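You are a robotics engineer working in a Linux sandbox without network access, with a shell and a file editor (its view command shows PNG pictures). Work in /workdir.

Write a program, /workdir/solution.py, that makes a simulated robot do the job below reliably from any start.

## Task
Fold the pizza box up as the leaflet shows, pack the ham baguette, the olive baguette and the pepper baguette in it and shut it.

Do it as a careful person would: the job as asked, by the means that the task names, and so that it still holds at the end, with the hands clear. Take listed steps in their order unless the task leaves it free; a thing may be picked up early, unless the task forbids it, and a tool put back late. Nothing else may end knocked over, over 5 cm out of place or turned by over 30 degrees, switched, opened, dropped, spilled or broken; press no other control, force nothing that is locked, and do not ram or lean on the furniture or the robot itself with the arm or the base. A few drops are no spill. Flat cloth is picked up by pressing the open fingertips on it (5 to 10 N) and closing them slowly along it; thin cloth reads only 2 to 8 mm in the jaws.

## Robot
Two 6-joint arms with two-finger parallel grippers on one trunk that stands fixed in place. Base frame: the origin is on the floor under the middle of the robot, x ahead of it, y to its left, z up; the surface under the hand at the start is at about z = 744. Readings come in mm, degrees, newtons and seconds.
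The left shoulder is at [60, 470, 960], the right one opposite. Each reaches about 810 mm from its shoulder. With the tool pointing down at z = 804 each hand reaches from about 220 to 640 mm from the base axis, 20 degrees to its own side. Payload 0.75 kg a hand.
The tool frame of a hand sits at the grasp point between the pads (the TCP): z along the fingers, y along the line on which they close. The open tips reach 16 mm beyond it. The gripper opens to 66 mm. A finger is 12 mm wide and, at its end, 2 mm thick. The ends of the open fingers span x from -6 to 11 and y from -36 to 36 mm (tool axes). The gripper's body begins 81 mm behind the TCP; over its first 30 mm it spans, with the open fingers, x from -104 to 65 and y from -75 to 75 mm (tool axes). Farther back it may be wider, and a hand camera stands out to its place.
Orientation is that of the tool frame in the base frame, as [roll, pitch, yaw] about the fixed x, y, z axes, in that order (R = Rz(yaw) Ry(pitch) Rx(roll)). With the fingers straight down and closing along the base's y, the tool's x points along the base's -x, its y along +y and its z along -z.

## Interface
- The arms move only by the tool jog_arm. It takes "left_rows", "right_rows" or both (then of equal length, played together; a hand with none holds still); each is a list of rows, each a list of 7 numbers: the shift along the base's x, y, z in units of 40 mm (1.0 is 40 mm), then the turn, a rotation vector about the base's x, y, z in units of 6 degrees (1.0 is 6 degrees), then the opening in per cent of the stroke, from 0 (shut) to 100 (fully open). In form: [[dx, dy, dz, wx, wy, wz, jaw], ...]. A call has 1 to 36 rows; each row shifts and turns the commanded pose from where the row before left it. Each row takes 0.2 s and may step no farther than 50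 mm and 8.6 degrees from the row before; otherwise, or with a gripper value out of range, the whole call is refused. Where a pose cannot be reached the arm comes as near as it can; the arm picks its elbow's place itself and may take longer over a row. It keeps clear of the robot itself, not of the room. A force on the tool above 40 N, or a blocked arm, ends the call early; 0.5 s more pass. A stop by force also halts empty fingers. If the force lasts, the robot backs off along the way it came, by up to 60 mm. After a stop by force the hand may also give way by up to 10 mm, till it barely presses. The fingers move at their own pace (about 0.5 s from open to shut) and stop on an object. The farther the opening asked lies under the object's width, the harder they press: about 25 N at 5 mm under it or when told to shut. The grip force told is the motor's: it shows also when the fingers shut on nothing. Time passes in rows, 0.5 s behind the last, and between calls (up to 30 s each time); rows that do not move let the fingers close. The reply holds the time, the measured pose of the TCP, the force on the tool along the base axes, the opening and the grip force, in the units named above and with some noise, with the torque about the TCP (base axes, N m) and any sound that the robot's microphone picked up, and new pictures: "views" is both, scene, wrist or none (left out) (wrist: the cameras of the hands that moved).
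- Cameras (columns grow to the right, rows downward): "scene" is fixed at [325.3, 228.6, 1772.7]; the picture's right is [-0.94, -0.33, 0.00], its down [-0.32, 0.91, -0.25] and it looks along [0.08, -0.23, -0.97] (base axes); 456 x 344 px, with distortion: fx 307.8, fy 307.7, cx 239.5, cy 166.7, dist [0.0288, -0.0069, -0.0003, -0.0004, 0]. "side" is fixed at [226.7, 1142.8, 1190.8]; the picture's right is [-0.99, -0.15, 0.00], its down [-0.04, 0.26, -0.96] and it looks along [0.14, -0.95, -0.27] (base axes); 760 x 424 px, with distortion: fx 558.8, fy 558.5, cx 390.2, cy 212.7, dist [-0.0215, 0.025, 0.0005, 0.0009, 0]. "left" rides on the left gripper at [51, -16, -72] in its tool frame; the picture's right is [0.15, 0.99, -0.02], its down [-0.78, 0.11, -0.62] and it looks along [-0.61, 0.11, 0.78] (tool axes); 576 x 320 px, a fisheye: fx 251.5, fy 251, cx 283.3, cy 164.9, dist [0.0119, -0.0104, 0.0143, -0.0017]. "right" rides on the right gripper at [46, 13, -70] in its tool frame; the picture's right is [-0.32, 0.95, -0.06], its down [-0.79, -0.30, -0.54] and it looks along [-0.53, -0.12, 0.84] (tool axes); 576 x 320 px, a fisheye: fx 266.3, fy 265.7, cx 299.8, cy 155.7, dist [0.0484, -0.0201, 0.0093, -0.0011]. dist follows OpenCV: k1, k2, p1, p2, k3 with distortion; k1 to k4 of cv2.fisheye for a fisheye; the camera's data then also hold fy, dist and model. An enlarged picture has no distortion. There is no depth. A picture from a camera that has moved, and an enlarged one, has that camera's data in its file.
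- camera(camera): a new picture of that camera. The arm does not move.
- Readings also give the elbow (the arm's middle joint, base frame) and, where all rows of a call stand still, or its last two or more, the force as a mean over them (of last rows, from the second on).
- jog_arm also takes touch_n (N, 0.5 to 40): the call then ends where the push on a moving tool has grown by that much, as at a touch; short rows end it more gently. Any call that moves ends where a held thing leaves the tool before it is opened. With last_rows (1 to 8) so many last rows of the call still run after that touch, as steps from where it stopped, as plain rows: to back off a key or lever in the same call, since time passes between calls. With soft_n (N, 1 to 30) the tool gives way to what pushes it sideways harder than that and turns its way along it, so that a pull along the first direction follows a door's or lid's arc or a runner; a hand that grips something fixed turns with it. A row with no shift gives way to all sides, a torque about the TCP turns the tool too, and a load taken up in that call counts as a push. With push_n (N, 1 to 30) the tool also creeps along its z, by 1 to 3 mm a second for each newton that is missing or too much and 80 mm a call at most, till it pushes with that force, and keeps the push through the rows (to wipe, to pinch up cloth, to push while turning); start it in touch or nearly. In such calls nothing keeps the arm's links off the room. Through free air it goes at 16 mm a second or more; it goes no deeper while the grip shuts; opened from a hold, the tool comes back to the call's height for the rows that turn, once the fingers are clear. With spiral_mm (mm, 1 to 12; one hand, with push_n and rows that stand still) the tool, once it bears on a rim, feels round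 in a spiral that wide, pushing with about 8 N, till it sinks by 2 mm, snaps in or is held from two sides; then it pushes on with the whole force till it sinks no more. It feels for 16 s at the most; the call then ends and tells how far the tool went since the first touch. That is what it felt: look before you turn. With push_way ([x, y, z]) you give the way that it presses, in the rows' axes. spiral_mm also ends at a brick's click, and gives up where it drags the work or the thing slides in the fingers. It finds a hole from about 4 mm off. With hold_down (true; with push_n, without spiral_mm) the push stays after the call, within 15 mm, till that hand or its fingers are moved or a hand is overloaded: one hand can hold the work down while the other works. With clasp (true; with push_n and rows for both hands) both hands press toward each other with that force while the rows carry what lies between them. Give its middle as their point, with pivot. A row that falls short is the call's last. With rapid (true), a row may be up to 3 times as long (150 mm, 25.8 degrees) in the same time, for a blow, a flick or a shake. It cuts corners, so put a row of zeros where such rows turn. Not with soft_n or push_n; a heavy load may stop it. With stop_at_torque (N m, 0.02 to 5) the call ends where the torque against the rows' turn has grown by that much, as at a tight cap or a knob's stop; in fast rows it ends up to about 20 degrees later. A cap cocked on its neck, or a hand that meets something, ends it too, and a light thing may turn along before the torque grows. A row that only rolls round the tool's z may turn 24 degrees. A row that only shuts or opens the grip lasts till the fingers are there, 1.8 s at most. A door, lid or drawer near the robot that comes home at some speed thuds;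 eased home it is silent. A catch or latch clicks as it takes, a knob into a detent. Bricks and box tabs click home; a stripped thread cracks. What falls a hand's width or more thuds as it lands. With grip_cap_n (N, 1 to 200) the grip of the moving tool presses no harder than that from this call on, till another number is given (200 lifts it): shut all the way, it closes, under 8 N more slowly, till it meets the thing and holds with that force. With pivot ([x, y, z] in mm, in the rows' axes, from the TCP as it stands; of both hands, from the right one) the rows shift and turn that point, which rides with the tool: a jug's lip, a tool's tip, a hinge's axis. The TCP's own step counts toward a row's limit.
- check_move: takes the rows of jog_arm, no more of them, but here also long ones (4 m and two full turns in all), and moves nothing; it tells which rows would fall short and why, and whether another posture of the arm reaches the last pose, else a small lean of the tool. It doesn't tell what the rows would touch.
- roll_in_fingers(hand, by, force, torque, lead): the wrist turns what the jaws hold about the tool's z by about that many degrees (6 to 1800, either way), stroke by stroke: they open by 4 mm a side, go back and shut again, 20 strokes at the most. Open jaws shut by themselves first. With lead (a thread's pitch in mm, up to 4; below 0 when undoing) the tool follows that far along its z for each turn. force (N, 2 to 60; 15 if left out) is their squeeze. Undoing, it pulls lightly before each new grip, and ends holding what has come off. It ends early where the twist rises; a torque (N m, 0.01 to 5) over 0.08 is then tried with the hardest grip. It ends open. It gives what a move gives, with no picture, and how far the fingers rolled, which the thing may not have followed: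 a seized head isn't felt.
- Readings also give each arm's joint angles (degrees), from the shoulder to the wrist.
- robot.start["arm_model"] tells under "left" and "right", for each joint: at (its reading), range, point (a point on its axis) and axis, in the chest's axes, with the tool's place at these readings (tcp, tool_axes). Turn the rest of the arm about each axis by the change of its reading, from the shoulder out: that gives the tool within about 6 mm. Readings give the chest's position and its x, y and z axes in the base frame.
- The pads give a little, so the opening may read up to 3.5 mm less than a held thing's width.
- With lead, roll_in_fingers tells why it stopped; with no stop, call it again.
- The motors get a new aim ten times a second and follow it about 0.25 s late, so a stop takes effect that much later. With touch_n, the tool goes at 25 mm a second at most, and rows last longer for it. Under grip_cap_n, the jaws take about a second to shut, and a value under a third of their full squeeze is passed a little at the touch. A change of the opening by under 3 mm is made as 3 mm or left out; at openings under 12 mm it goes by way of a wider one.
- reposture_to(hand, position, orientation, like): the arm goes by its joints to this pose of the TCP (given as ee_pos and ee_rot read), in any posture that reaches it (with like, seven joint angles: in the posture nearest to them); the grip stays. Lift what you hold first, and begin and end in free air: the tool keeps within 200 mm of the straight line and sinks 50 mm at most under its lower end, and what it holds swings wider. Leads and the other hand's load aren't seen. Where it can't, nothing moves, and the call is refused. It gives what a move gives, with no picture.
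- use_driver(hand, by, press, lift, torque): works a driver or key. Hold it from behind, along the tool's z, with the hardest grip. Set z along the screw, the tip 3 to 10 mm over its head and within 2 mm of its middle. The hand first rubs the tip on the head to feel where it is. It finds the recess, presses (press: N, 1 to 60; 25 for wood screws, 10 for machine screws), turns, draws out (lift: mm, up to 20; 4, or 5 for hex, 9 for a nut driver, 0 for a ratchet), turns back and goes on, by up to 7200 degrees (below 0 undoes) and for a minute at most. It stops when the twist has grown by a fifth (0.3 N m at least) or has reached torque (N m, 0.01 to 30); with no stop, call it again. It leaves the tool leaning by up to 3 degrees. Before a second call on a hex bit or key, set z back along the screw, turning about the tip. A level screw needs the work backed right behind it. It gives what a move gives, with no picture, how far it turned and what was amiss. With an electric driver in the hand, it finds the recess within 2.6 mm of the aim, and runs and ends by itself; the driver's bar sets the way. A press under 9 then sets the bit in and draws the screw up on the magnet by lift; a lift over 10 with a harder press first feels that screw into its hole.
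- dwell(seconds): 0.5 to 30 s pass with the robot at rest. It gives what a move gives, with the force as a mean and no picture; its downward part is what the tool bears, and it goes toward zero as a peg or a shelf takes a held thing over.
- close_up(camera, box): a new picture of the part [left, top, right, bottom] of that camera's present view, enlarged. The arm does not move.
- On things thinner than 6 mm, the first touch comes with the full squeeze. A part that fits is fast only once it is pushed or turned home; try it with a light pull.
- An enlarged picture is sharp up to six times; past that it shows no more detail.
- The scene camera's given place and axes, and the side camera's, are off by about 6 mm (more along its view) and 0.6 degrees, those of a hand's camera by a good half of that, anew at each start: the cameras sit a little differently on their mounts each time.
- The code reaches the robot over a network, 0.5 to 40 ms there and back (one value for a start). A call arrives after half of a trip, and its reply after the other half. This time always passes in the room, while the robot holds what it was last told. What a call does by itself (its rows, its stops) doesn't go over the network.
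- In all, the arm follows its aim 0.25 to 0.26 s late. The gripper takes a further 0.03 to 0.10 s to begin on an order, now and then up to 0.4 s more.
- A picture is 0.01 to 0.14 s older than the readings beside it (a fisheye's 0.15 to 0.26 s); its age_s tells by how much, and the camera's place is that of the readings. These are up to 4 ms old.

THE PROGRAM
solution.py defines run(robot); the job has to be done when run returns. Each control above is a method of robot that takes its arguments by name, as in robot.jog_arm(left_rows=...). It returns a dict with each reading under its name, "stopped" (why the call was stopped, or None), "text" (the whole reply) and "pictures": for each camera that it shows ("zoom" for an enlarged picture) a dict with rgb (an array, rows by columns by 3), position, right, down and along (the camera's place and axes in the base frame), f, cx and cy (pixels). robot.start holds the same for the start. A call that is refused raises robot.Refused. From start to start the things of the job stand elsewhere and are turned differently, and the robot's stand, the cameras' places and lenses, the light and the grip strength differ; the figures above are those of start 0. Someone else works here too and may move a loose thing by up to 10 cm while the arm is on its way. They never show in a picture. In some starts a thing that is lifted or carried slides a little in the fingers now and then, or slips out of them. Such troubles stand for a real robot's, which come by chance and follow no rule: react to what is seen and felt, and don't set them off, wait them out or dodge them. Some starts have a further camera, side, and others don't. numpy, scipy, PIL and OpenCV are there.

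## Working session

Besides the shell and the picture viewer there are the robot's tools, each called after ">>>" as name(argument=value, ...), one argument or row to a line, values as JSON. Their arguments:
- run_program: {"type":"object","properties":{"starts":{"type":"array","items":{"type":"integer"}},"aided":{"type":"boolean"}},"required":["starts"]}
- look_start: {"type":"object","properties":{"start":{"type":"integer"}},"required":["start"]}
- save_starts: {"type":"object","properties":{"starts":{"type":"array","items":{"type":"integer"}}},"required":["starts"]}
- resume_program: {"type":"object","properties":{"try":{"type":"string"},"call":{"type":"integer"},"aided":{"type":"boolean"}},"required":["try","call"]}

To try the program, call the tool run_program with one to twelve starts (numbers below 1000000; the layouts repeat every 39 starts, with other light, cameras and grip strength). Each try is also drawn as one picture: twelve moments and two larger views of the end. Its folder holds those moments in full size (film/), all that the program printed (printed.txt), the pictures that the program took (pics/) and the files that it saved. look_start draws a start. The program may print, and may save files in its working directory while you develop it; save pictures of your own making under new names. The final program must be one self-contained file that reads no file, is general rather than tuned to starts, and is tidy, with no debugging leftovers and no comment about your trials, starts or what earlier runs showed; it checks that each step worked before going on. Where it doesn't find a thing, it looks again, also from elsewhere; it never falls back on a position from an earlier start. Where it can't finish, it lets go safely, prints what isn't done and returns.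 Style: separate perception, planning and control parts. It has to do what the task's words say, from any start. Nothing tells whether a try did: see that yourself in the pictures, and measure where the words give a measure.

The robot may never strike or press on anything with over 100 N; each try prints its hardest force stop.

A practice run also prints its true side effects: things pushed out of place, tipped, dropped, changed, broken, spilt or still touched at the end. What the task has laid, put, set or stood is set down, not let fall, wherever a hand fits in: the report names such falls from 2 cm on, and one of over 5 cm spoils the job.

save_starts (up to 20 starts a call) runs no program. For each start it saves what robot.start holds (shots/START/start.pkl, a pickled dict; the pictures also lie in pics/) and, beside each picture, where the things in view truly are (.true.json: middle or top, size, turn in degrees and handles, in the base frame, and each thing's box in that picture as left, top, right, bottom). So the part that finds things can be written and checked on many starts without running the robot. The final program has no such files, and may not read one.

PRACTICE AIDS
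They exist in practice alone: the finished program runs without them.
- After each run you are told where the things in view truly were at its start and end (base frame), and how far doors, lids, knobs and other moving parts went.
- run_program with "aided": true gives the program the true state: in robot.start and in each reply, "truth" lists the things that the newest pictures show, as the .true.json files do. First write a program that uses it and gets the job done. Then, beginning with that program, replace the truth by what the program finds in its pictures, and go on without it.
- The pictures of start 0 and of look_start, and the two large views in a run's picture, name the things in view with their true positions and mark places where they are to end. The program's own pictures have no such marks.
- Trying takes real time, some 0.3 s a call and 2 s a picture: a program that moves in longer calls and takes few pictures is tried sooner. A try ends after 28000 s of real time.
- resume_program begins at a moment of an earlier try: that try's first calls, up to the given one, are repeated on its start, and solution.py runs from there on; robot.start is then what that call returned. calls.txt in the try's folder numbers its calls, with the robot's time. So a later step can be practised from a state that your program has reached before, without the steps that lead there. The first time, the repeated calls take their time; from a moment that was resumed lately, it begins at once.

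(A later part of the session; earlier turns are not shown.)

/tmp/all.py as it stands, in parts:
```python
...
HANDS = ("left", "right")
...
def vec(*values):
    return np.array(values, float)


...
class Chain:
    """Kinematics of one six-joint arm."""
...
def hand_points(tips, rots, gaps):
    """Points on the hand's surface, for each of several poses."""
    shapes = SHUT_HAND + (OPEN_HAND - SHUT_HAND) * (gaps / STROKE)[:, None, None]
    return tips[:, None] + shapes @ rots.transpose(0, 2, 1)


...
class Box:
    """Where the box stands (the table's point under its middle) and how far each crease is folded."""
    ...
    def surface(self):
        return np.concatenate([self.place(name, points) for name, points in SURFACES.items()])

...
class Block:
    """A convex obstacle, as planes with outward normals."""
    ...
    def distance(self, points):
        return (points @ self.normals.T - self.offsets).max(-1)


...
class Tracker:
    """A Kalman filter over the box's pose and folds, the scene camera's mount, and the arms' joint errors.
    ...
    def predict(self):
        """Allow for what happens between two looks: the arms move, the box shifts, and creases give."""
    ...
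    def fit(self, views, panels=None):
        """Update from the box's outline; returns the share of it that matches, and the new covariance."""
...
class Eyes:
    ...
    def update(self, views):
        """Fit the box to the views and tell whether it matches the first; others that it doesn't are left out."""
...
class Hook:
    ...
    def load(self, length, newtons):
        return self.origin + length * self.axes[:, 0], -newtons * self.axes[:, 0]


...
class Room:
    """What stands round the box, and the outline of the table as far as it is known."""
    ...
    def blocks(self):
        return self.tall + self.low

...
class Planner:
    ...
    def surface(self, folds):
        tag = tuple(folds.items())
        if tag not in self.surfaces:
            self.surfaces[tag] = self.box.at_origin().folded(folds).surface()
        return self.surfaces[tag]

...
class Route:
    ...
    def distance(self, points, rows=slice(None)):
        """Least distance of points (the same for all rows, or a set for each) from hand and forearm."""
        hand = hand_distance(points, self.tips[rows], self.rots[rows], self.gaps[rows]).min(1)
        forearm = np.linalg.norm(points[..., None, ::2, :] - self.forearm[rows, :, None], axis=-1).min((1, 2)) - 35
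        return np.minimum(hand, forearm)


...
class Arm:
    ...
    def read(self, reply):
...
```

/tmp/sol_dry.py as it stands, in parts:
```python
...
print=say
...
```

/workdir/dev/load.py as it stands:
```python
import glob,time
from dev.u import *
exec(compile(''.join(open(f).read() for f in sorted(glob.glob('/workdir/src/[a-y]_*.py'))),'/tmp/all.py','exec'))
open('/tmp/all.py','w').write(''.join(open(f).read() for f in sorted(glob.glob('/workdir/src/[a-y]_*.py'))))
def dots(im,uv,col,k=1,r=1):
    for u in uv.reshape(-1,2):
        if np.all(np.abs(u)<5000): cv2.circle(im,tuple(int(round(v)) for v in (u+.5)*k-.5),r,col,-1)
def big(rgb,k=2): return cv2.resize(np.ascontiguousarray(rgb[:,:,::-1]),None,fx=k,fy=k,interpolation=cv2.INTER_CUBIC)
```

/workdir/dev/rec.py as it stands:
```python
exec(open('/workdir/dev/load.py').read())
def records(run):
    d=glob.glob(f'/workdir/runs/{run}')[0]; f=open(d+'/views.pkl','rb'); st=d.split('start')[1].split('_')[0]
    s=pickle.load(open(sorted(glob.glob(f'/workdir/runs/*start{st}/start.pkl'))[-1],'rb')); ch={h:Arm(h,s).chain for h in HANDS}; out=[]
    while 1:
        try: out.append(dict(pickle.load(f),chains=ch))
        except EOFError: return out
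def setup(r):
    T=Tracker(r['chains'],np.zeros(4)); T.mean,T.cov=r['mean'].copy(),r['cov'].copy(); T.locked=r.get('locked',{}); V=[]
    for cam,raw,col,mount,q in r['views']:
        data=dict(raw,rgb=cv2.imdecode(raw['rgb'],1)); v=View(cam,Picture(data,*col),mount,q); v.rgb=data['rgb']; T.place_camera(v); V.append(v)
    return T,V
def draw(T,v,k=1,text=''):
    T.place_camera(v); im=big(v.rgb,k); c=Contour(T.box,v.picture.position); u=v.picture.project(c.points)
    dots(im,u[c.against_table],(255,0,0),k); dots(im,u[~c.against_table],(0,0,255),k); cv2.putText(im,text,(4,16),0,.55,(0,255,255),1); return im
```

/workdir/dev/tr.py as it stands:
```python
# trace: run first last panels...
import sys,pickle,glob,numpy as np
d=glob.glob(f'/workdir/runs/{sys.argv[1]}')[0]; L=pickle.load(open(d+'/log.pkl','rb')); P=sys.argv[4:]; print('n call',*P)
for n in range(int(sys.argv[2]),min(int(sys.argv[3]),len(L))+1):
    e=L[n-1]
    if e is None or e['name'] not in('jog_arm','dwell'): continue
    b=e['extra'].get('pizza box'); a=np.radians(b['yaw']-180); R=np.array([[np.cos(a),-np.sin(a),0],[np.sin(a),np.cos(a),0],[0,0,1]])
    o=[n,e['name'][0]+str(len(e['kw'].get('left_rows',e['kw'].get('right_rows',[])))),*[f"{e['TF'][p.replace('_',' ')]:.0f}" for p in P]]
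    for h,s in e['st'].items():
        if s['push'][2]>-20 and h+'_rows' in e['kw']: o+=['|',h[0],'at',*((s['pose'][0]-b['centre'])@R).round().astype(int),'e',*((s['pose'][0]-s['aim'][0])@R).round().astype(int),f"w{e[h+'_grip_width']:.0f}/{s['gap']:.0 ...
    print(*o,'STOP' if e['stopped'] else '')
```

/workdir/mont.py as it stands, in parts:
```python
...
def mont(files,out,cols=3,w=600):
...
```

```bash
cd /workdir && ./py dev/tr.py 052_start4 243 250 front rim inner;  ./py dev/tr.py 052_start8 186 198 front rim inner; ./show 052_start8 | grep "room\|plan" | cut -c1-90 | sed -n '1,22p' | grep room; ./show '052_start34' | grep room | cut -c1-70;  ./show '052_start0' | grep room | cut -c1-70; cat > /tmp/t.py <<'E'
exec(open('/workdir/dev/rec.py').read())
ims=[]
for run,n in(('052_start8',201),('052_start4',242),('052_start34',278)):
    r=[r for r in records(run) if r['n']<=n][-1]; T,V=setup(r); T.predict(); T.fit(V)
    ims+=[draw(T,v,1,f"{run} {r['n']}") for v in V]
mont(ims,'/tmp/m.png',3,480)
E
./py /tmp/t.py
```

```text
n call front rim inner
243 j11 33 1 1 | r at -88 -63 12 e -1 -1 0 w2/0 g21 p 0 0 -12 
244 j28 38 6 2 | l at -21 122 53 e -2 -1 2 w66/66 g0 p 0 -4 -1 | r at -87 -62 11 e -1 -5 -2 w2/0 g21 p 0 4 -12 
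245 j5 51 6 2 | l at -21 105 38 e -4 4 -7 w41/40 g0 p 0 -4 -7 | r at -86 -63 11 e -1 -5 -2 w2/0 g21 p 0 4 -12 
246 j1 55 6 2 | l at -22 105 31 e -5 7 -13 w25/25 g0 p 0 -2 -12 | r at -86 -63 11 e -1 -5 -2 w2/0 g21 p 0 2 -12 
247 j1 56 6 2 | l at -21 104 28 e -4 6 -12 w23/23 g3 p 0 0 -16 | r at -86 -63 11 e 0 -5 -2 w2/0 g21 p 0 0 -12 
248 d0 55 6 2 
249 j3 54 6 2 | l at -18 95 24 e -3 6 -10 w40/39 g0 p 0 1 -7 | r at -87 -61 10 e -1 -5 -2 w2/0 g21 p 0 -1 -12 
250 j2 55 7 3 | l at -16 97 17 e -1 8 -10 w35/35 g1 p 0 4 -7 | r at -87 -61 10 e -1 -5 -2 w2/0 g21 p 0 -4 -12 
n call front rim inner
189 j5 0 0 0 | r at 29 -62 4 e 1 0 2 w66/66 g0 p 0 0 -6 
190 j1 0 0 0 
191 j8 0 0 0 | l at 13 175 7 e -1 1 0 w66/66 g0 p 0 0 -5 
192 j3 0 0 0 | l at 13 173 7 e -1 4 0 w66/66 g0 p 0 -13 -3 
193 j12 2 0 0 | l at 13 172 9 e 0 0 0 w66/66 g0 p 0 -13 -2 
194 j6 3 1 0 | l at 19 170 10 e -1 -1 1 w66/66 g0 p 0 -13 -2 
195 j33 39 25 3 | l at 18 129 80 e -2 0 0 w66/66 g0 p 0 0 0 
196 j7 28 20 1 | l at 18 149 116 e -2 0 0 w66/66 g0 p 0 0 0 
197 j8 28 20 1 | r at 23 -78 48 e 1 0 -1 w66/66 g0 p 0 0 0 
198 d0 28 20 1 
5 room 2s 26,-2,-1 26,-13,1 151 h24,-13,0 o24,-14,0 p24,-14,0
51 room 2s 8,22,0 3,8,2 151 h3,8,0 o1,7,1 p0,6,1
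78 room 2s 6,11,0 2,8,2 151 h2,8,0 o0,7,1 p-1,6,1
116 room 2s 8,10,0 2,8,2 151 h2,8,0 o0,7,1 p-2,5,1
145 room 2s 7,22,0 -50,39,-21 151 h0,6,1 o-1,5,2 p-3,4,2
174 room 2s 5,10,0 -49,38,-21 151 h0,5,1 o-1,5,2 p-3,4,1
5 room 2s -14,-2,-1 20,49,-90 164 h-16,-4,0 o-15,-5,0 p-14,-5,0
52 room 2s -6,-4,-1 33,54,90 164 h-2,-0,0 o-2,-0,-1 p-2,-0,-0
80 room 2s -4,-4,-1 34,53,90 164 h-1,-1,0 o-1,-1,-1 p-1,-0,-0
93 room 2s -4,8,-1 33,53,90 164 h-2,-1,0 o-1,-1,0 p-1,-0,-0
133 room 2s -4,-6,-2 36,53,90 164 h0,-1,-1 o0,-1,-1 p1,-0,-0
146 room 2s -4,-6,-2 36,53,90 164 h1,-2,-1 o1,-1,-1 p1,-0,-0
174 room 2s -5,-4,-2 36,53,90 164 h1,-2,-1 o1,-1,-1 p1,-1,-0
196 room 2s -4,-6,-2 36,53,90 164 h1,-2,-1 o1,-1,-1 p1,-0,-0
243 room 2s -4,-6,-2 36,53,90 164 h1,-2,-1 o1,-1,-1 p1,-0,-0
263 room 2s -5,-6,-2 36,53,90 164 h1,-2,-1 o1,-1,-1 p1,-0,-0
285 room 2s -4,-6,-1 36,53,90 164 h1,-1,-1 o1,-1,-1 p1,-0,-0
5 room 2s @730,-238,-109 -1,18,0 151 h1,16,0 o-1,16,-1 p0,16,0
50 room 2s -0,-1,-1 -2,6,0 151 h0,4,1 o-2,4,0 p-1,4,1
65 room 2s -2,-2,-2 -2,6,0 151 h-0,4,1 o-2,4,0 p-1,4,1
101 room 2s -0,-1,-1 -2,6,0 151 h-0,4,1 o-2,4,0 p-1,4,1
126 room 2s -2,-2,-2 -8,7,1 158 h0,4,0 o-2,3,-1 p-2,3,1
177 room 2s 0,-2,-1 -7,6,0 158 h0,3,0 o-2,2,0 p-1,3,1
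224 room 2s -2,-4,-2 -7,6,0 158 h0,3,0 o-2,2,-1 p-1,3,1
268 room 2s -2,-3,-2 -7,6,0 158 h-0,3,0 o-2,2,0 p-1,3,1
292 room 2s 0,-2,-1 -7,6,0 158 h0,3,0 o-2,2,0 p-1,3,1
354 room 2s 1,-2,-1 -1,4,0 151 h1,4,0 o-1,2,0 p-0,3,1
403 room 2s -2,-4,-2 -1,4,0 151 h1,3,0 o-1,2,0 p-0,3,1
440 room 2s -0,-2,-2 -1,4,0 151 h1,2,0 o-0,2,0 p0,2,0
464 room 2s -1,-3,-2 -1,4,0 151 h1,2,0 o-0,2,-1 p0,3,0
474 room 2s 1,-3,-1 -0,4,0 151 h1,2,0 o-0,3,-1 p0,2,1
489 room 2s 1,-3,-1 -6,6,0 158 h1,2,-1 o1,2,0 p0,3,1
504 room 2s -0,-3,-2 -5,6,0 158 h1,2,-1 o1,2,0 p1,2,-0
```

View /tmp/m.png

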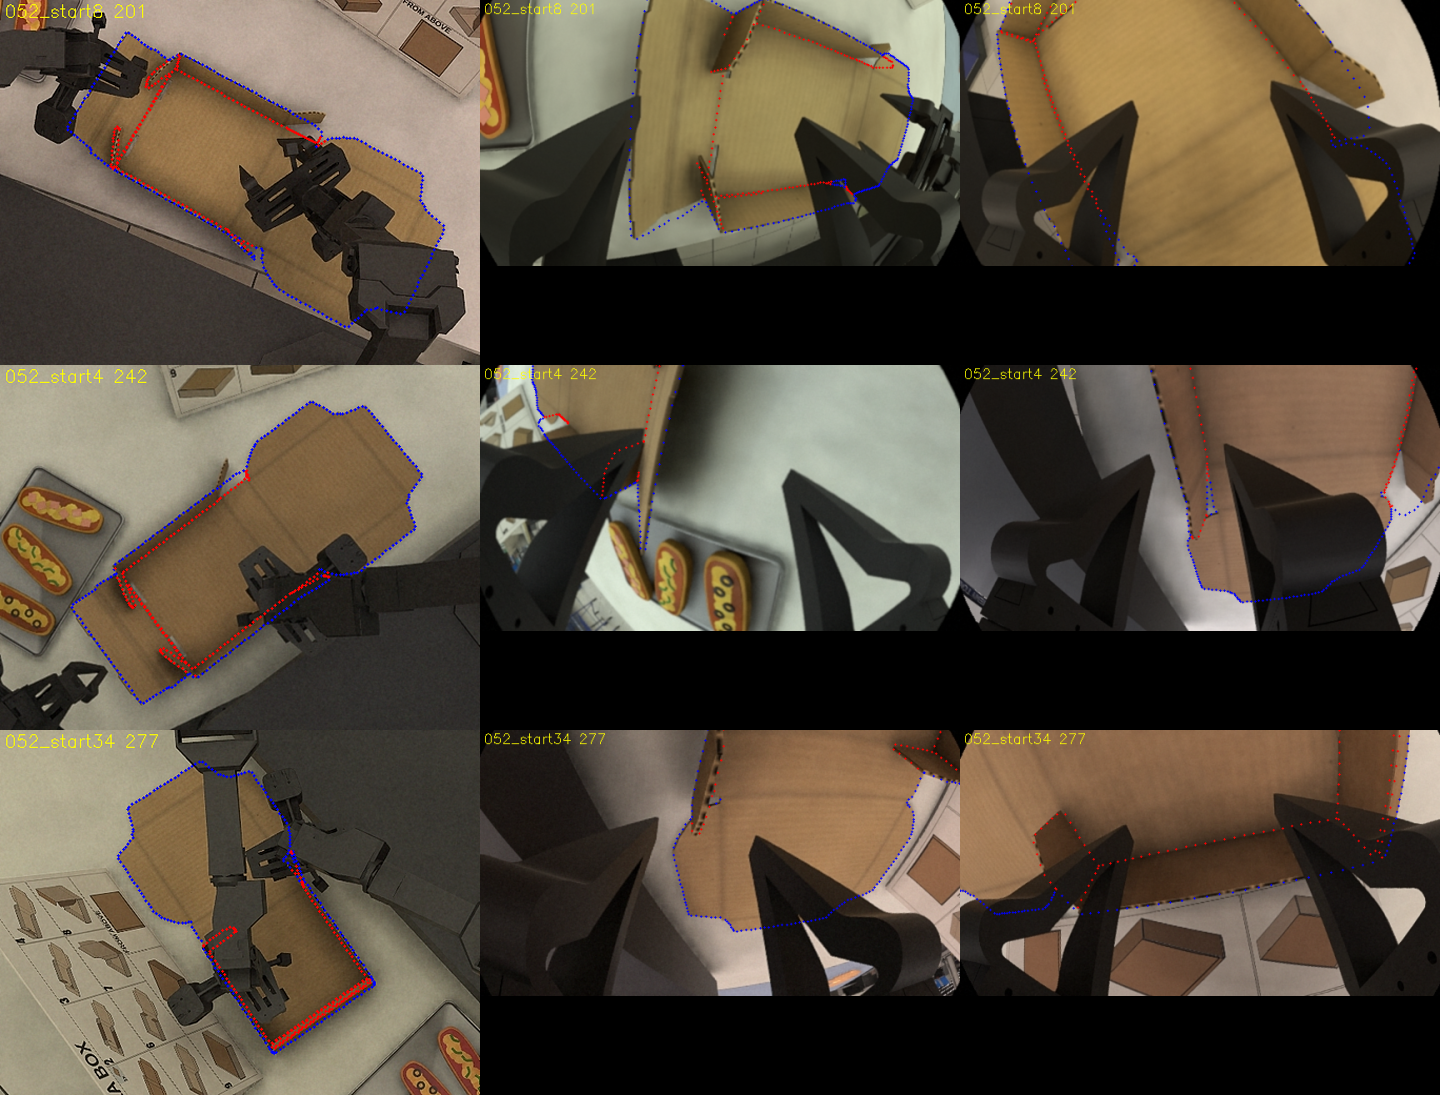

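```bash
cd /workdir && cat > part <<'E'
#!/bin/bash
./show $1 | grep -v "stops so far[^,]*, the hardest at [0-9]* N'\]$" | awk -v a=$2 -v b=$3 '{n=($1=="#"||$1=="==")?$2:$1; if(n+0>0)c=n+0; if(c>=a&&c<=b)print}' | cut -c1-${4:-120}
E
chmod +x part; ./part 052_start8 116 145 100; ./part 052_start0 464 485 100; cat > /tmp/t.py <<'E'
import pickle,glob,numpy as np
np.set_printoptions(precision=0,suppress=True)
for d in sorted(glob.glob('runs/052*')):
    L=pickle.load(open(d+'/log.pkl','rb')); o=[]; prev={}
    for i,e in enumerate(L):
        for h,s in e['st'].items():
            if h+'_contact_force' in e and np.linalg.norm(e[h+'_contact_force'])>35.5 and np.linalg.norm(s['push'])>5: o.append(f"{i+1}{h[0]}{np.array(e[h+'_contact_force'])}p{s['push']}".replace('.','').replace('  ',' '))
    m=[]
    for i,e in enumerate(L):
        for n in('baking tray','leaflet','ham baguette'):
            if n in e['extra']:
                c=np.array(e['extra'][n]['centre'][:2])
                if n in prev and np.abs(c-prev[n]).max()>2 and i<440: m.append(f'{i+1}{n[:4]}{c-prev[n]}')
                prev[n]=c
    print(d[5:],len(o),*o[:4],'|',*m)
E
./py /tmp/t.py
```

```text
116 room 2s 8,10,0 2,8,2 151 h2,8,0 o0,7,1 p-2,5,1
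 plan near front ear P=240 3.8s 3.8 [ 390. -178.] -15 left sc0.1 [-95. 125.] hold [-25. -66.] [-0.1 
 plan far front ear P=240 3.4s 2.6 [ 342. -130.] 21 left sc0.1 [112. 119.] hold [ 25. -66.] [0.2 0.6
120 s196/218 r94/111 d 5 7 1 1 far back ear:-0/-35 near:81/87 near front ear:3/-13
125 s171/195 r95/116 d 5 6 1 1 far back ear:-0/-35 near:82/87 near front ear:2/-13
 plan near front ear P=1 0.0s None
 plan far front ear P=1 0.5s 0.2 [ 340. -132.] 21 left sc0.1 [112. 119.] hold [ 25. -66.] [0.2 0.6]
130 s172/194 l126/161 d 5 6 1 1 far back ear:-0/-35 near:83/87 near front ear:2/-13
134 crease t229 box=336,-136,21 Rs=87 Ls=84 Rfe=-13 Lfe=127 Rbe=-13 | 0 2 -1 w41 g0 p0
141 s151/183 l37/50 d 5 6 1 1 far:85/82 far front ear:85/74 far back ear:-0/-35 near:82/87 near fron
 fold far front ear: 72 (8) true 74
141 s150/182 l41/55 d 5 6 1 1 far back ear:-0/-35 near:82/87 near front ear:-0/-13
 plan near front ear P=1 0.0s None
143 s197/230 d 5 6 1 1 far back ear:-0/-35 near:82/87 near front ear:0/-13
145 room 2s 7,22,0 -50,39,-21 151 h0,6,1 o-1,5,2 p-3,4,2
 plan near front ear P=231 3.5s 1.8 [ 365. -130.] -5 left sc0 [-95. 125.] hold [ 25. -66.] [0.2 0.6]
464 room 2s -1,-3,-2 -1,4,0 151 h1,2,0 o-0,2,-1 p0,3,0
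== 464 packing the olive baguette
 plan for_packing P=1 0.2s 0.4 [364. -12.] 4 left sc0.4
467 loaf [-1.5 -2.6 0. 0.5]
469 end t853 box=364,-12,4 | -2 0 4 w62 g3 p0
Trouble in packing the olive baguette: the jaws have missed it
472 s212/217 d 0 0 -1 0 lid:2/6
474 room 2s 1,-3,-1 -0,4,0 151 h1,2,0 o-0,3,-1 p0,2,1
 plan for_packing P=1 0.2s 0.4 [364. -12.] 4 left sc0.4
477 loaf [-1.5 -0.8 0. 1.4]
479 end t880 | -1 0 5 w44 g3 p0
483 s171/176 l49/57 d 0 0 -1 0 lid:2/6
484 end t889 | -1 1 5 w41 g5 p0
052_start0 1 59r[35 17 -4]p[-18 -2 -3] | 174baki[2. 3.]
052_start12 0 |
052_start34 0 | 252leaf[ 8. -5.]
052_start37 0 |
052_start4 1 210r[-13 -13 33]p[ 0 0 -6] | 111ham [4. 1.] 124ham [6. 3.] 129baki[9. 5.] 151leaf[4. 1.]
052_start8 1 60r[34 13 -6]p[-18 -0 -3] | 121ham [-76.  26.] 215baki[-50.  33.]
```

```bash
cd /workdir && cat >> dev/rec.py <<'E'
def state(run,n):
    L=pickle.load(open(glob.glob(f'/workdir/runs/{run}')[0]+'/log.pkl','rb')); s=pickle.loads(L[n]['job']); T=Tracker(None,np.zeros(4)); T.mean=s['tr'][0]; bl=[]
    for d in s['room']: b=Block.__new__(Block); vars(b).update(d); bl.append(b)
    return T.box,Room(bl[:2],bl[2:-1],bl[-1]),L
CH={h:Chain([60,470 if h=='left' else -470,960]) for h in HANDS}
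E
cat > /tmp/t.py <<'E'
exec(open('/workdir/dev/rec.py').read())
b,room,L=state('052_start8',120); print(b.origin,b.yaw); g=vec(342,-130,b.origin[2])
print([round(room.low[0].distance(Box(b.origin+t*(g-b.origin),b.yaw+t*(21-b.yaw),b.folds).surface()).min()) for t in np.linspace(0,1,13)])
for run,ns in(('052_start34',(251,252)),('052_start4',(110,111,123,124,150,151)),('052_start0',(173,174))):
    for n in ns:
        b,room,L=state(run,n-1); e=L[n-1]
        print(run,n,e['name'],[k for k in e['kw']],'box',[round(x.distance(b.surface()).min()) for x in room.blocks[:3]],*[(h,[round(x.distance(hand_points(s['pose'][0][None],s['pose'][1][None],vec(s['gap']))).min()) for x in room.blocks[:3]]) for h,s in e['st'].items()])
for n in(468,469,478,479): e=L[n-1]; print(e['time'],e['left_grip_width'],e['left_gripper_force'],e['st']['left']['pose'][0],e['st']['left']['pose'][1][2],e['st']['left']['gap'])
print(b.origin,e['extra']['olive baguette'],e['extra']['baking tray'])
E
./py /tmp/t.py; ./part 052_start34 243 258 100;  ./part 052_start4 52 150 100 | grep -v "^[0-9]* s[0-9]\|room\|None"
```

```text
[ 425.36 -178.33  731.55] -14.732091016772566
[15, 13, 11, 8, 4, -1, -6, 2, 15, 14, 13, 24, 35]
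052_start34 251 jog_arm ['right_rows', 'left_rows'] box [6, 8, 185] ('left', [67, 92, 124]) ('right', [168, 16, 281])
052_start34 252 jog_arm ['right_rows', 'left_rows'] box [6, 8, 185] ('left', [67, 92, 124]) ('right', [170, 15, 273])
052_start4 110 camera ['camera'] box [54, -7, 11] ('left', [208, 484, 252]) ('right', [212, 123, 106])
052_start4 111 jog_arm ['right_rows'] box [53, -6, 11] ('left', [208, 484, 252]) ('right', [221, 85, 103])
052_start4 123 camera ['camera'] box [44, -7, 12] ('left', [209, 486, 252]) ('right', [219, 104, 128])
052_start4 124 jog_arm ['right_rows'] box [44, -6, 12] ('left', [209, 486, 252]) ('right', [220, 100, 81])
052_start4 150 camera ['camera'] box [61, -7, 6] ('left', [163, 191, 42]) ('right', [54, 278, 150])
052_start4 151 jog_arm ['left_rows', 'right_rows', 'grip_cap_n'] box [64, -9, 6] ('left', [208, 604, 325]) ('right', [207, 199, 341])
052_start0 173 camera ['camera'] box [88, 62, 2] ('left', [118, 289, 88]) ('right', [166, 181, 273])
052_start0 174 jog_arm ['left_rows', 'right_rows', 'grip_cap_n'] box [88, 63, -1] ('left', [208, 521, 248]) ('right', [206, 240, 626])
846.8 61.9 2.7 [429.11 253.87 754.56] [ 0. -0. -1.] 60.0
852.7 61.9 2.6 [429.34 253.75 754.55] [-0.  0. -1.] 0.0
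873.5 59.8 2.3 [430.72 255.41 754.75] [ 0. -0. -1.] 60.0
880.0 43.5 2.8 [429.77 254.63 754.77] [ 0.01  0.   -1.  ] 0.0
[446.77 -43.1  743.14] {'name': 'olive baguette', 'centre': [432.0, 254.0, 759.0], 'size': [118.0, 41.0, 21.0], 'yaw': -103.0, 'tilt': 0, 'foot_top_z': [748.0, 770.0]} {'name': 'baking tray', 'centre': [527.0, 235.0, 750.0], 'size': [160.0, 244.0, 10.0], 'yaw': 69.0, 'tilt': 0, 'foot_top_z': [744.0, 755.0]}
243 room 2s -4,-6,-2 36,53,90 164 h1,-2,-1 o1,-1,-1 p1,-0,-0
 plan near back ear P=13 1.0s 7.8 [375. 45.] -13 left sc0.1 [-102. -124.] hold [ 50. -66.] [0. 0.]
 plan far back ear P=13 0.6s 5.4 [327. -99.] -4 right sc0.1 [ 92. -125.] hold [0. 0.] [ 0.1 -0.5]
248 s149/154 l27/27 r57/63 d -1 -2 0 0 far back ear:3/-14
252 crease t487 box=330,-101,-4 Lbe=145 fw=90 wt=80 iw=99 | 0 -2 0 w41 g0 p0
63 crease t95 box=298,-201,-12 Ls=140 Lfe=-8 Lbe=-8 | 5 1 4 w26 g0 p14
 fold far: 97 (9) true 93
 fold far front ear: -41 (9) true -36
 fold far back ear: 4 (3) true -36
 plan near P=198 3.5s 27.2 [ 374. -272.] -12 right sc0.5 [-113. 1.] hold [ 0. 135.] [ 0.2 -0.6]
 plan near P=2035 25.0s 19 [ 370. -232.] -6 right sc0.5 [-113. 39.] hold [ 0. 135.] [-0.1 -0.7]
 plan near P=757 5.5s 18 [ 372. -220.] -4 right sc0.5 [-113. 39.] hold [ 0. 135.] [-0.2 -0.6]
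 plan near P=14 0.4s 28.2 [ 369. -272.] -12 right sc0.5 [-113. 1.] hold [ 0. 135.] [ 0.1 -0.7]
 plan near P=719 4.7s 22.2 [ 381. -264.] -9 right sc0.5 [-113. 1.] hold [ 0. 135.] [ 0.1 -0.7]
 plan near P=1 0.2s 22.9 [ 379. -267.] -7 right sc0.5 [-113. 1.] hold [ 25. 135.] [ 0.2 -0.6]
 plan near P=40 0.8s 22.9 [ 379. -267.] -7 right sc0.5 [-113. 1.] hold [ 25. 135.] [ 0.2 -0.6]
 plan near P=1552 10.9s 14.8 [ 379. -219.] -4 right sc0.5 [-113. 39.] hold [ 0. 135.] [-0.2 -0.6]
 plan near P=1 0.2s 15.2 [ 377. -222.] -3 right sc0.5 [-113. 39.] hold [ 0. 135.] [-0.2 -0.6]
140 crease t298 box=375,-224,-2 Rs=140 Ls=89 Rfe=-5 Lfe=-36 Rbe=-4 Lbe=-36 | -1 2 2 w27 g2 p14
 fold near: 82 (10) true 85
 fold near front ear: -6 (8) true -7
 fold near back ear: -6 (6) true -8
== 150 turning the front ears in
 plan near front ear P=1 0.2s 5 [ 379. -224.] -3 right sc0.1 [-98. 125.] hold [ 25. 135.] [ 0.1 -0.7
 plan far front ear P=1 0.2s 4.7 [ 379. -224.] -3 right sc0 [113. 119.] hold [-50. 135.] [-0.2 -0.6]
```

```bash
cd /workdir && ls && wc -l src/* dev/* && cat src/a_kin.py src/b_box.py
```

```text
__pycache__
dev
dry
dryall
last
mk
mont.py
old
part
pics
py
runs
shots
show
solution.py
src
start0
sum
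   183 src/a_kin.py
   130 src/b_box.py
   540 src/c_see.py
   365 src/d_stroke.py
   280 src/e_plan.py
   226 src/f_ctl.py
   334 src/g_job.py
   116 dev/dbg.py
    51 dev/dry.py
    21 dev/e1.py
    23 dev/e10.py
     5 dev/e11.py
    11 dev/e12.py
     8 dev/e13.py
    11 dev/e14.py
     7 dev/e15.py
    11 dev/e16.py
    11 dev/e17.py
     9 dev/e18.py
    23 dev/e19.py
    21 dev/e2.py
    35 dev/e20.py
     8 dev/e21.py
    19 dev/e3.py
    40 dev/e4.py
    30 dev/e5.py
    49 dev/e6.py
    41 dev/e7.py
    19 dev/e8.py
     9 dev/e9.py
     8 dev/ed.py
    43 dev/fit0.py
    12 dev/fit1.py
    13 dev/foldtest.py
    10 dev/forces.py
    17 dev/kin0.py
    32 dev/lib0.py
     8 dev/load.py
    20 dev/rec.py
     6 dev/res.py
   563 dev/rooms.pkl
    13 dev/shape.py
    12 dev/top.py
    15 dev/top2.py
    11 dev/tr.py
    37 dev/u.py
    27 dev/why.py
  3483 total
import re
from contextlib import suppress
from dataclasses import dataclass, field, replace
from functools import cached_property
from itertools import compress, permutations, product

import cv2
import numpy as np
from scipy.ndimage import map_coordinates
from scipy.optimize import least_squares
from scipy.spatial import cKDTree
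from scipy.spatial.transform import Rotation

# ======================================================================================
# Geometry and kinematics (millimetres and degrees throughout)
# ======================================================================================

HANDS = ("left", "right")
UP = np.array([0.0, 0.0, 1.0])
DOWN = np.diag([-1.0, 1.0, -1.0])
FLANGE = np.array([[0.0, 0.0, 1.0], [0.0, 1.0, 0.0], [-1.0, 0.0, 0.0]])
UPPER_ARM = np.array([60.0, 0.0, 300.0])
FOREARM = 300.0
HAND = 199.8
TIP = 16.0
STROKE = 66.0
JOINT_LOW = np.array([-120.0, -70.0, 26.0, -168.0, 16.0, -168.0])
JOINT_HIGH = np.array([120.0, 67.0, 160.0, 168.0, 121.0, 168.0])


def vec(*values):
    return np.array(values, float)


def unit(v):
    return v / np.maximum(np.linalg.norm(v, axis=-1, keepdims=True), 1e-12)


def sin(angle):
    return np.sin(np.radians(angle))


def cos(angle):
    return np.cos(np.radians(angle))


def atan2(y, x):
    return np.degrees(np.arctan2(y, x))


def wrap(angle, period=360.0):
    return (angle + period / 2) % period - period / 2


def rx(angle):
    c, s = cos(angle), sin(angle)
    return np.array([[1, 0, 0], [0, c, -s], [0, s, c]])


def ry(angle):
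    c, s = cos(angle), sin(angle)
    return np.array([[c, 0, s], [0, 1, 0], [-s, 0, c]])


def rz(angle):
    c, s = cos(angle), sin(angle)
    return np.array([[c, -s, 0], [s, c, 0], [0, 0, 1]])


def turn(rotvec):
    """Rotation matrix of a rotation vector."""
    return cv2.Rodrigues(np.radians(np.asarray(rotvec, float)))[0]


def turn_of(matrix):
    """Rotation vector of a rotation matrix."""
    return np.degrees(Rotation.from_matrix(matrix).as_rotvec())


def lean(heading, tilt):
    """Rotation that swings a downward tool's tip by `tilt` towards `heading`."""
    return turn(tilt * vec(sin(heading), -cos(heading), 0))


class Chain:
    """Kinematics of one six-joint arm."""

    def __init__(self, shoulder):
        self.shoulder = np.asarray(shoulder, float)

    def frames(self, q):
        """Points on and directions of the joint axes, then the TCP's place and axes."""
        r0 = rz(q[0])
        elbow = self.shoulder + r0 @ ry(q[1]) @ UPPER_ARM
        r2 = r0 @ ry(q[1] + q[2] - 90)
        wrist = elbow + FOREARM * r2[:, 0]
        r4 = r2 @ rx(q[3]) @ ry(q[4])
        points = np.array([self.shoulder, self.shoulder, elbow, wrist, wrist, wrist])
        axes = np.array([UP, r0[:, 1], r0[:, 1], r2[:, 0], r4[:, 1], r4[:, 0]])
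        return points, axes, wrist + HAND * r4[:, 0], r4 @ rx(q[5]) @ FLANGE

    def pose(self, q):
        return self.frames(q)[2:]

    def jacobian(self, q):
        points, axes, tcp, _ = self.frames(q)
        return np.c_[np.radians(np.cross(axes, tcp - points)), axes].T

    def gravity(self, q):
        """Approximate torque of the arm's own weight on each joint."""
        points, axes, tcp, rot = self.frames(q)
        masses = ((0.79, points[1] + 0.69 * (points[2] - points[1]), 2),
                  (0.73, points[2] + 0.62 * (points[3] - points[2]), 3),
                  (0.72, tcp + rot @ vec(-10, 0, -100), 6))
        torque = np.zeros(6)
        for mass, centre, n in masses:
            arm = centre - points[:n]
            torque[:n] += 9.81e-3 * mass * (arm[:, 0] * axes[:n, 1] - arm[:, 1] * axes[:n, 0])
        return torque

    def joints(self, tcp, rot):
        """Joint angles (elbow up, wrist bent down) for any number of poses; NaN if out of reach."""
        wrist = tcp - HAND * rot[..., 2] - self.shoulder
        upper, span = np.linalg.norm(UPPER_ARM), np.linalg.norm(wrist, axis=-1)
        span = np.where((span > 60) & (span < upper + FOREARM - 0.5), span, np.nan)
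        crook = atan2(UPPER_ARM[0], UPPER_ARM[2])
        rise = np.degrees(np.arccos((upper ** 2 + span ** 2 - FOREARM ** 2) / (2 * upper * span)))
        bend = np.degrees(np.arccos((upper ** 2 + FOREARM ** 2 - span ** 2) / (2 * upper * FOREARM)))
        q0 = atan2(wrist[..., 1], wrist[..., 0])
        q1 = 90 - atan2(wrist[..., 2], np.hypot(wrist[..., 0], wrist[..., 1])) - rise - crook
        q2 = 180 - bend + crook
        c0, s0, c2, s2 = (f(a)[..., None] for a in (q0, q1 + q2 - 90) for f in (cos, sin))
        x, y, z = np.moveaxis(rot @ FLANGE.T, -2, 0)
        x, y = c0 * x + s0 * y, c0 * y - s0 * x
        x, z = c2 * x - s2 * z, s2 * x + c2 * z
        q4 = atan2(np.hypot(x[..., 1], x[..., 2]), x[..., 0])
        return np.stack([q0, q1, q2, atan2(y[..., 0], -z[..., 0]), q4, atan2(x[..., 1], x[..., 2])], -1)

    def tip_pose(self, q):
        tcp, rot = self.pose(q)
        return tcp + TIP * rot[:, 2], rot

    def solve(self, tip, rot):
        return self.joints(tip - TIP * rot[..., 2], rot)


# The hand's rail, motor, bracket and camera, as blocks in tool axes from between the fingertips.
HAND_PARTS = np.array([[[-30, -75, -121], [30, 75, -97]], [[-33, -33, -250], [33, 33, -121]],
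                       [[-104, -22, -158], [-30, 22, -108]], [[30, -28, -115], [66, 28, -78]]], float)


def finger_size(depth):
    """Half the width, and the thickness, of a finger so far behind its tip."""
    return np.minimum(6 + 0.35 * depth, 27), np.minimum(2 + 0.43 * depth, 26)


def finger_points(gap, depths):
    return np.array([(sx * finger_size(d)[0], sy * (gap / 2 + finger_size(d)[1]), -d)
                     for d in depths for sx in (-1, 1) for sy in (-1, 1)])


BODY_POINTS = np.array([corner for part in HAND_PARTS for corner in product(*part.T)]
                       + [(x, y, -97) for x in (-30, 30) for y in (-40, 0, 40)]
                       + [(x, y, -185) for x in (-33, 33) for y in (-33, 33)] + [(0, -75, -97), (0, 75, -97)])
SHUT_HAND, OPEN_HAND = (np.r_[finger_points(gap, (0, 15, 32, 57)), BODY_POINTS] for gap in (0, STROKE))


def hand_points(tips, rots, gaps):
    """Points on the hand's surface, for each of several poses."""
    shapes = SHUT_HAND + (OPEN_HAND - SHUT_HAND) * (gaps / STROKE)[:, None, None]
    return tips[:, None] + shapes @ rots.transpose(0, 2, 1)


def hand_distance(points, tips, rots, gaps, spared=0.0):
    """Distance of points from the hand in each of several poses; the `spared` end of the fingers is left out."""
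    x, y, z = np.moveaxis((points - tips[:, None]) @ rots, -1, 0)
    width, thickness = finger_size(np.maximum(-z, 0))
    beyond = np.abs(y) - gaps[:, None] / 2
    distance = np.maximum.reduce([np.abs(x) - width, -beyond, beyond - thickness, z + spared, -97 - z])
    for low, high in HAND_PARTS:
        faces = [np.maximum(a - v, v - b) for v, a, b in zip((x, y, z), low, high)]
        distance = np.minimum(distance, np.maximum.reduce(faces))
    return distance

# ======================================================================================
# The box: its cut, in the frame of its base (x to the far side, y to the front wall)
# ======================================================================================

CARD = 3.2


def mirrored(half):
    return half + [(-x, y) for x, y in reversed(half)]


def cut_panels():
    """Each panel's parent, a point on its crease, its way from the crease, and its flat outline."""
    panels = {
        "base": (None, (0, 0), (0, 1), mirrored([(91.5, -96.5), (91.5, 96.5)])),
        "front": ("base", (0, 96.5), (0, 1), mirrored([(93, 96.5), (93, 144.5)])),
        "rim": ("front", (0, 144.5), (0, 1), mirrored([(88.6, 144.5), (88.6, 151.4)])),
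        "inner": ("rim", (0, 151.4), (0, 1), mirrored([(88.6, 151.4), (86, 196.4)])),
        "back": ("base", (0, -96.5), (0, -1), mirrored([(91, -145), (91, -96.5)])),
        "lid": ("back", (0, -145), (0, -1), mirrored([(87.3, -326.2), (87.3, -145)])),
        "flap": ("lid", (0, -326.2), (0, -1), mirrored([(70.7, -365.3), (82, -326.2)]))}
    for s, side in ((1, "far"), (-1, "near")):
        for name, parent, crease, way, outline in (
                (side, "base", (91.5, 0), (1, 0), [(91.5, -93.2), (139.5, -93.2), (139.5, 93.2), (91.5, 93.2)]),
                (side + " front ear", side, (116.3, 93.2), (0, 1),
                 [(94.8, 93.2), (137.9, 93.2), (137.9, 132.5), (128, 152.3), (94.8, 152.3)]),
                (side + " back ear", side, (116.3, -93.2), (0, -1),
                 [(94.8, -147.5), (128, -147.5), (137.9, -129), (137.9, -93.2), (94.8, -93.2)]),
                (side + " wing", "lid", (87.3, -236), (1, 0),
                 [(87.3, -318.5), (127.2, -304.3), (127.2, -194), (120.5, -180), (112, -166.5), (102.5, -156.5),
                  (87.3, -150.5)])):
            panels[name] = (parent, (s * crease[0], crease[1]), (s * way[0], way[1]),
                            [(s * x, y) for x, y in outline][::s])
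    return {name: (parent, vec(*crease, 0), vec(*way, 0), np.c_[outline, np.zeros(len(outline))])
            for name, (parent, crease, way, outline) in panels.items()}


def outline_points(outline, step):
    """Points along a closed outline, and the outward normal at each."""
    points, normals = [], []
    for a, b in zip(outline, np.roll(outline, -1, 0)):
        count = int(np.ceil(np.linalg.norm(b - a) / step))
        points += [a + (b - a) * (i + 0.5) / count for i in range(count)]
        normals += [np.cross(unit(b - a), UP)] * count
    return np.array(points), np.array(normals)


PANELS = cut_panels()
SURFACES = {name: np.concatenate([outline, outline_points(outline, 10)[0],
                                  outline_points((outline + outline.mean(0)) / 2, 30)[0]])
            for name, (_, _, _, outline) in PANELS.items()}


class Box:
    """Where the box stands (the table's point under its middle) and how far each crease is folded."""

    def __init__(self, origin, yaw, folds=None):
        self.origin, self.yaw = np.array(origin, float), float(yaw)
        self.folds = dict(folds or dict.fromkeys(PANELS, 0.0))

    @property
    def rot(self):
        return rz(self.yaw)

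    def at(self, x, y, z=0.0):
        return self.origin + self.rot @ vec(x, y, z)

    def local(self, points):
        return (points - self.origin) @ self.rot

    def folded(self, changes):
        return Box(self.origin, self.yaw, {**self.folds, **changes})

    def frame(self, name):
        """Rotation and shift that take a panel's flat coordinates to the base frame."""
        parent, crease, way, _ = PANELS[name]
        if parent is None:
            return self.rot, self.origin + CARD / 2 * UP
        rot, shift = self.frame(parent)
        fold = turn(self.folds[name] * vec(way[1], -way[0], 0))
        return rot @ fold, shift + rot @ (crease - fold @ crease)

    def place(self, name, points):
        rot, shift = self.frame(name)
        return np.asarray(points, float) @ rot.T + shift


    def crease(self, name):
        """A crease's middle and its axes: out to the unfolded panel, along the crease, and to the inside."""
        parent, crease, way, _ = PANELS[name]
        return self.place(parent, crease), self.frame(parent)[0] @ np.c_[way, np.cross(UP, way), UP]

    def surface(self):
        return np.concatenate([self.place(name, points) for name, points in SURFACES.items()])

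    def standing(self):
        return [wall for wall in ("far", "near", "front") if self.folds[wall] > 65]

    def at_origin(self):
        return Box(np.zeros(3), 0, self.folds)


class Block:
    """A convex obstacle, as planes with outward normals."""

    def __init__(self, normals, points):
        self.normals = unit(np.array(normals, float))
        self.offsets = (self.normals * points).sum(1)

    def distance(self, points):
        return (points @ self.normals.T - self.offsets).max(-1)


def upright_block(centre, yaw, size, slanted=False):
    """A block standing on `centre`; a slanted one slopes down to its own -y edge."""
    normals = np.r_[np.eye(3), -np.eye(3)[:2]]
    points = normals * size * vec(0.5, 0.5, 1)
    if slanted:
        normals[4] = 0, -size[2], size[1]
    return Block(normals @ rz(yaw).T, centre + points @ rz(yaw).T)


def hull_block(points):
    """The upright prism round points."""
    corners = points[cv2.convexHull(points[:, :2].astype(np.float32), returnPoints=False)[:, 0]]
    return Block(np.cross(np.roll(corners, -1, 0) - corners, UP), corners)


PLATFORM = Block([(1, 0, 0), UP], [vec(172, 0, 0), 838 * UP])
```

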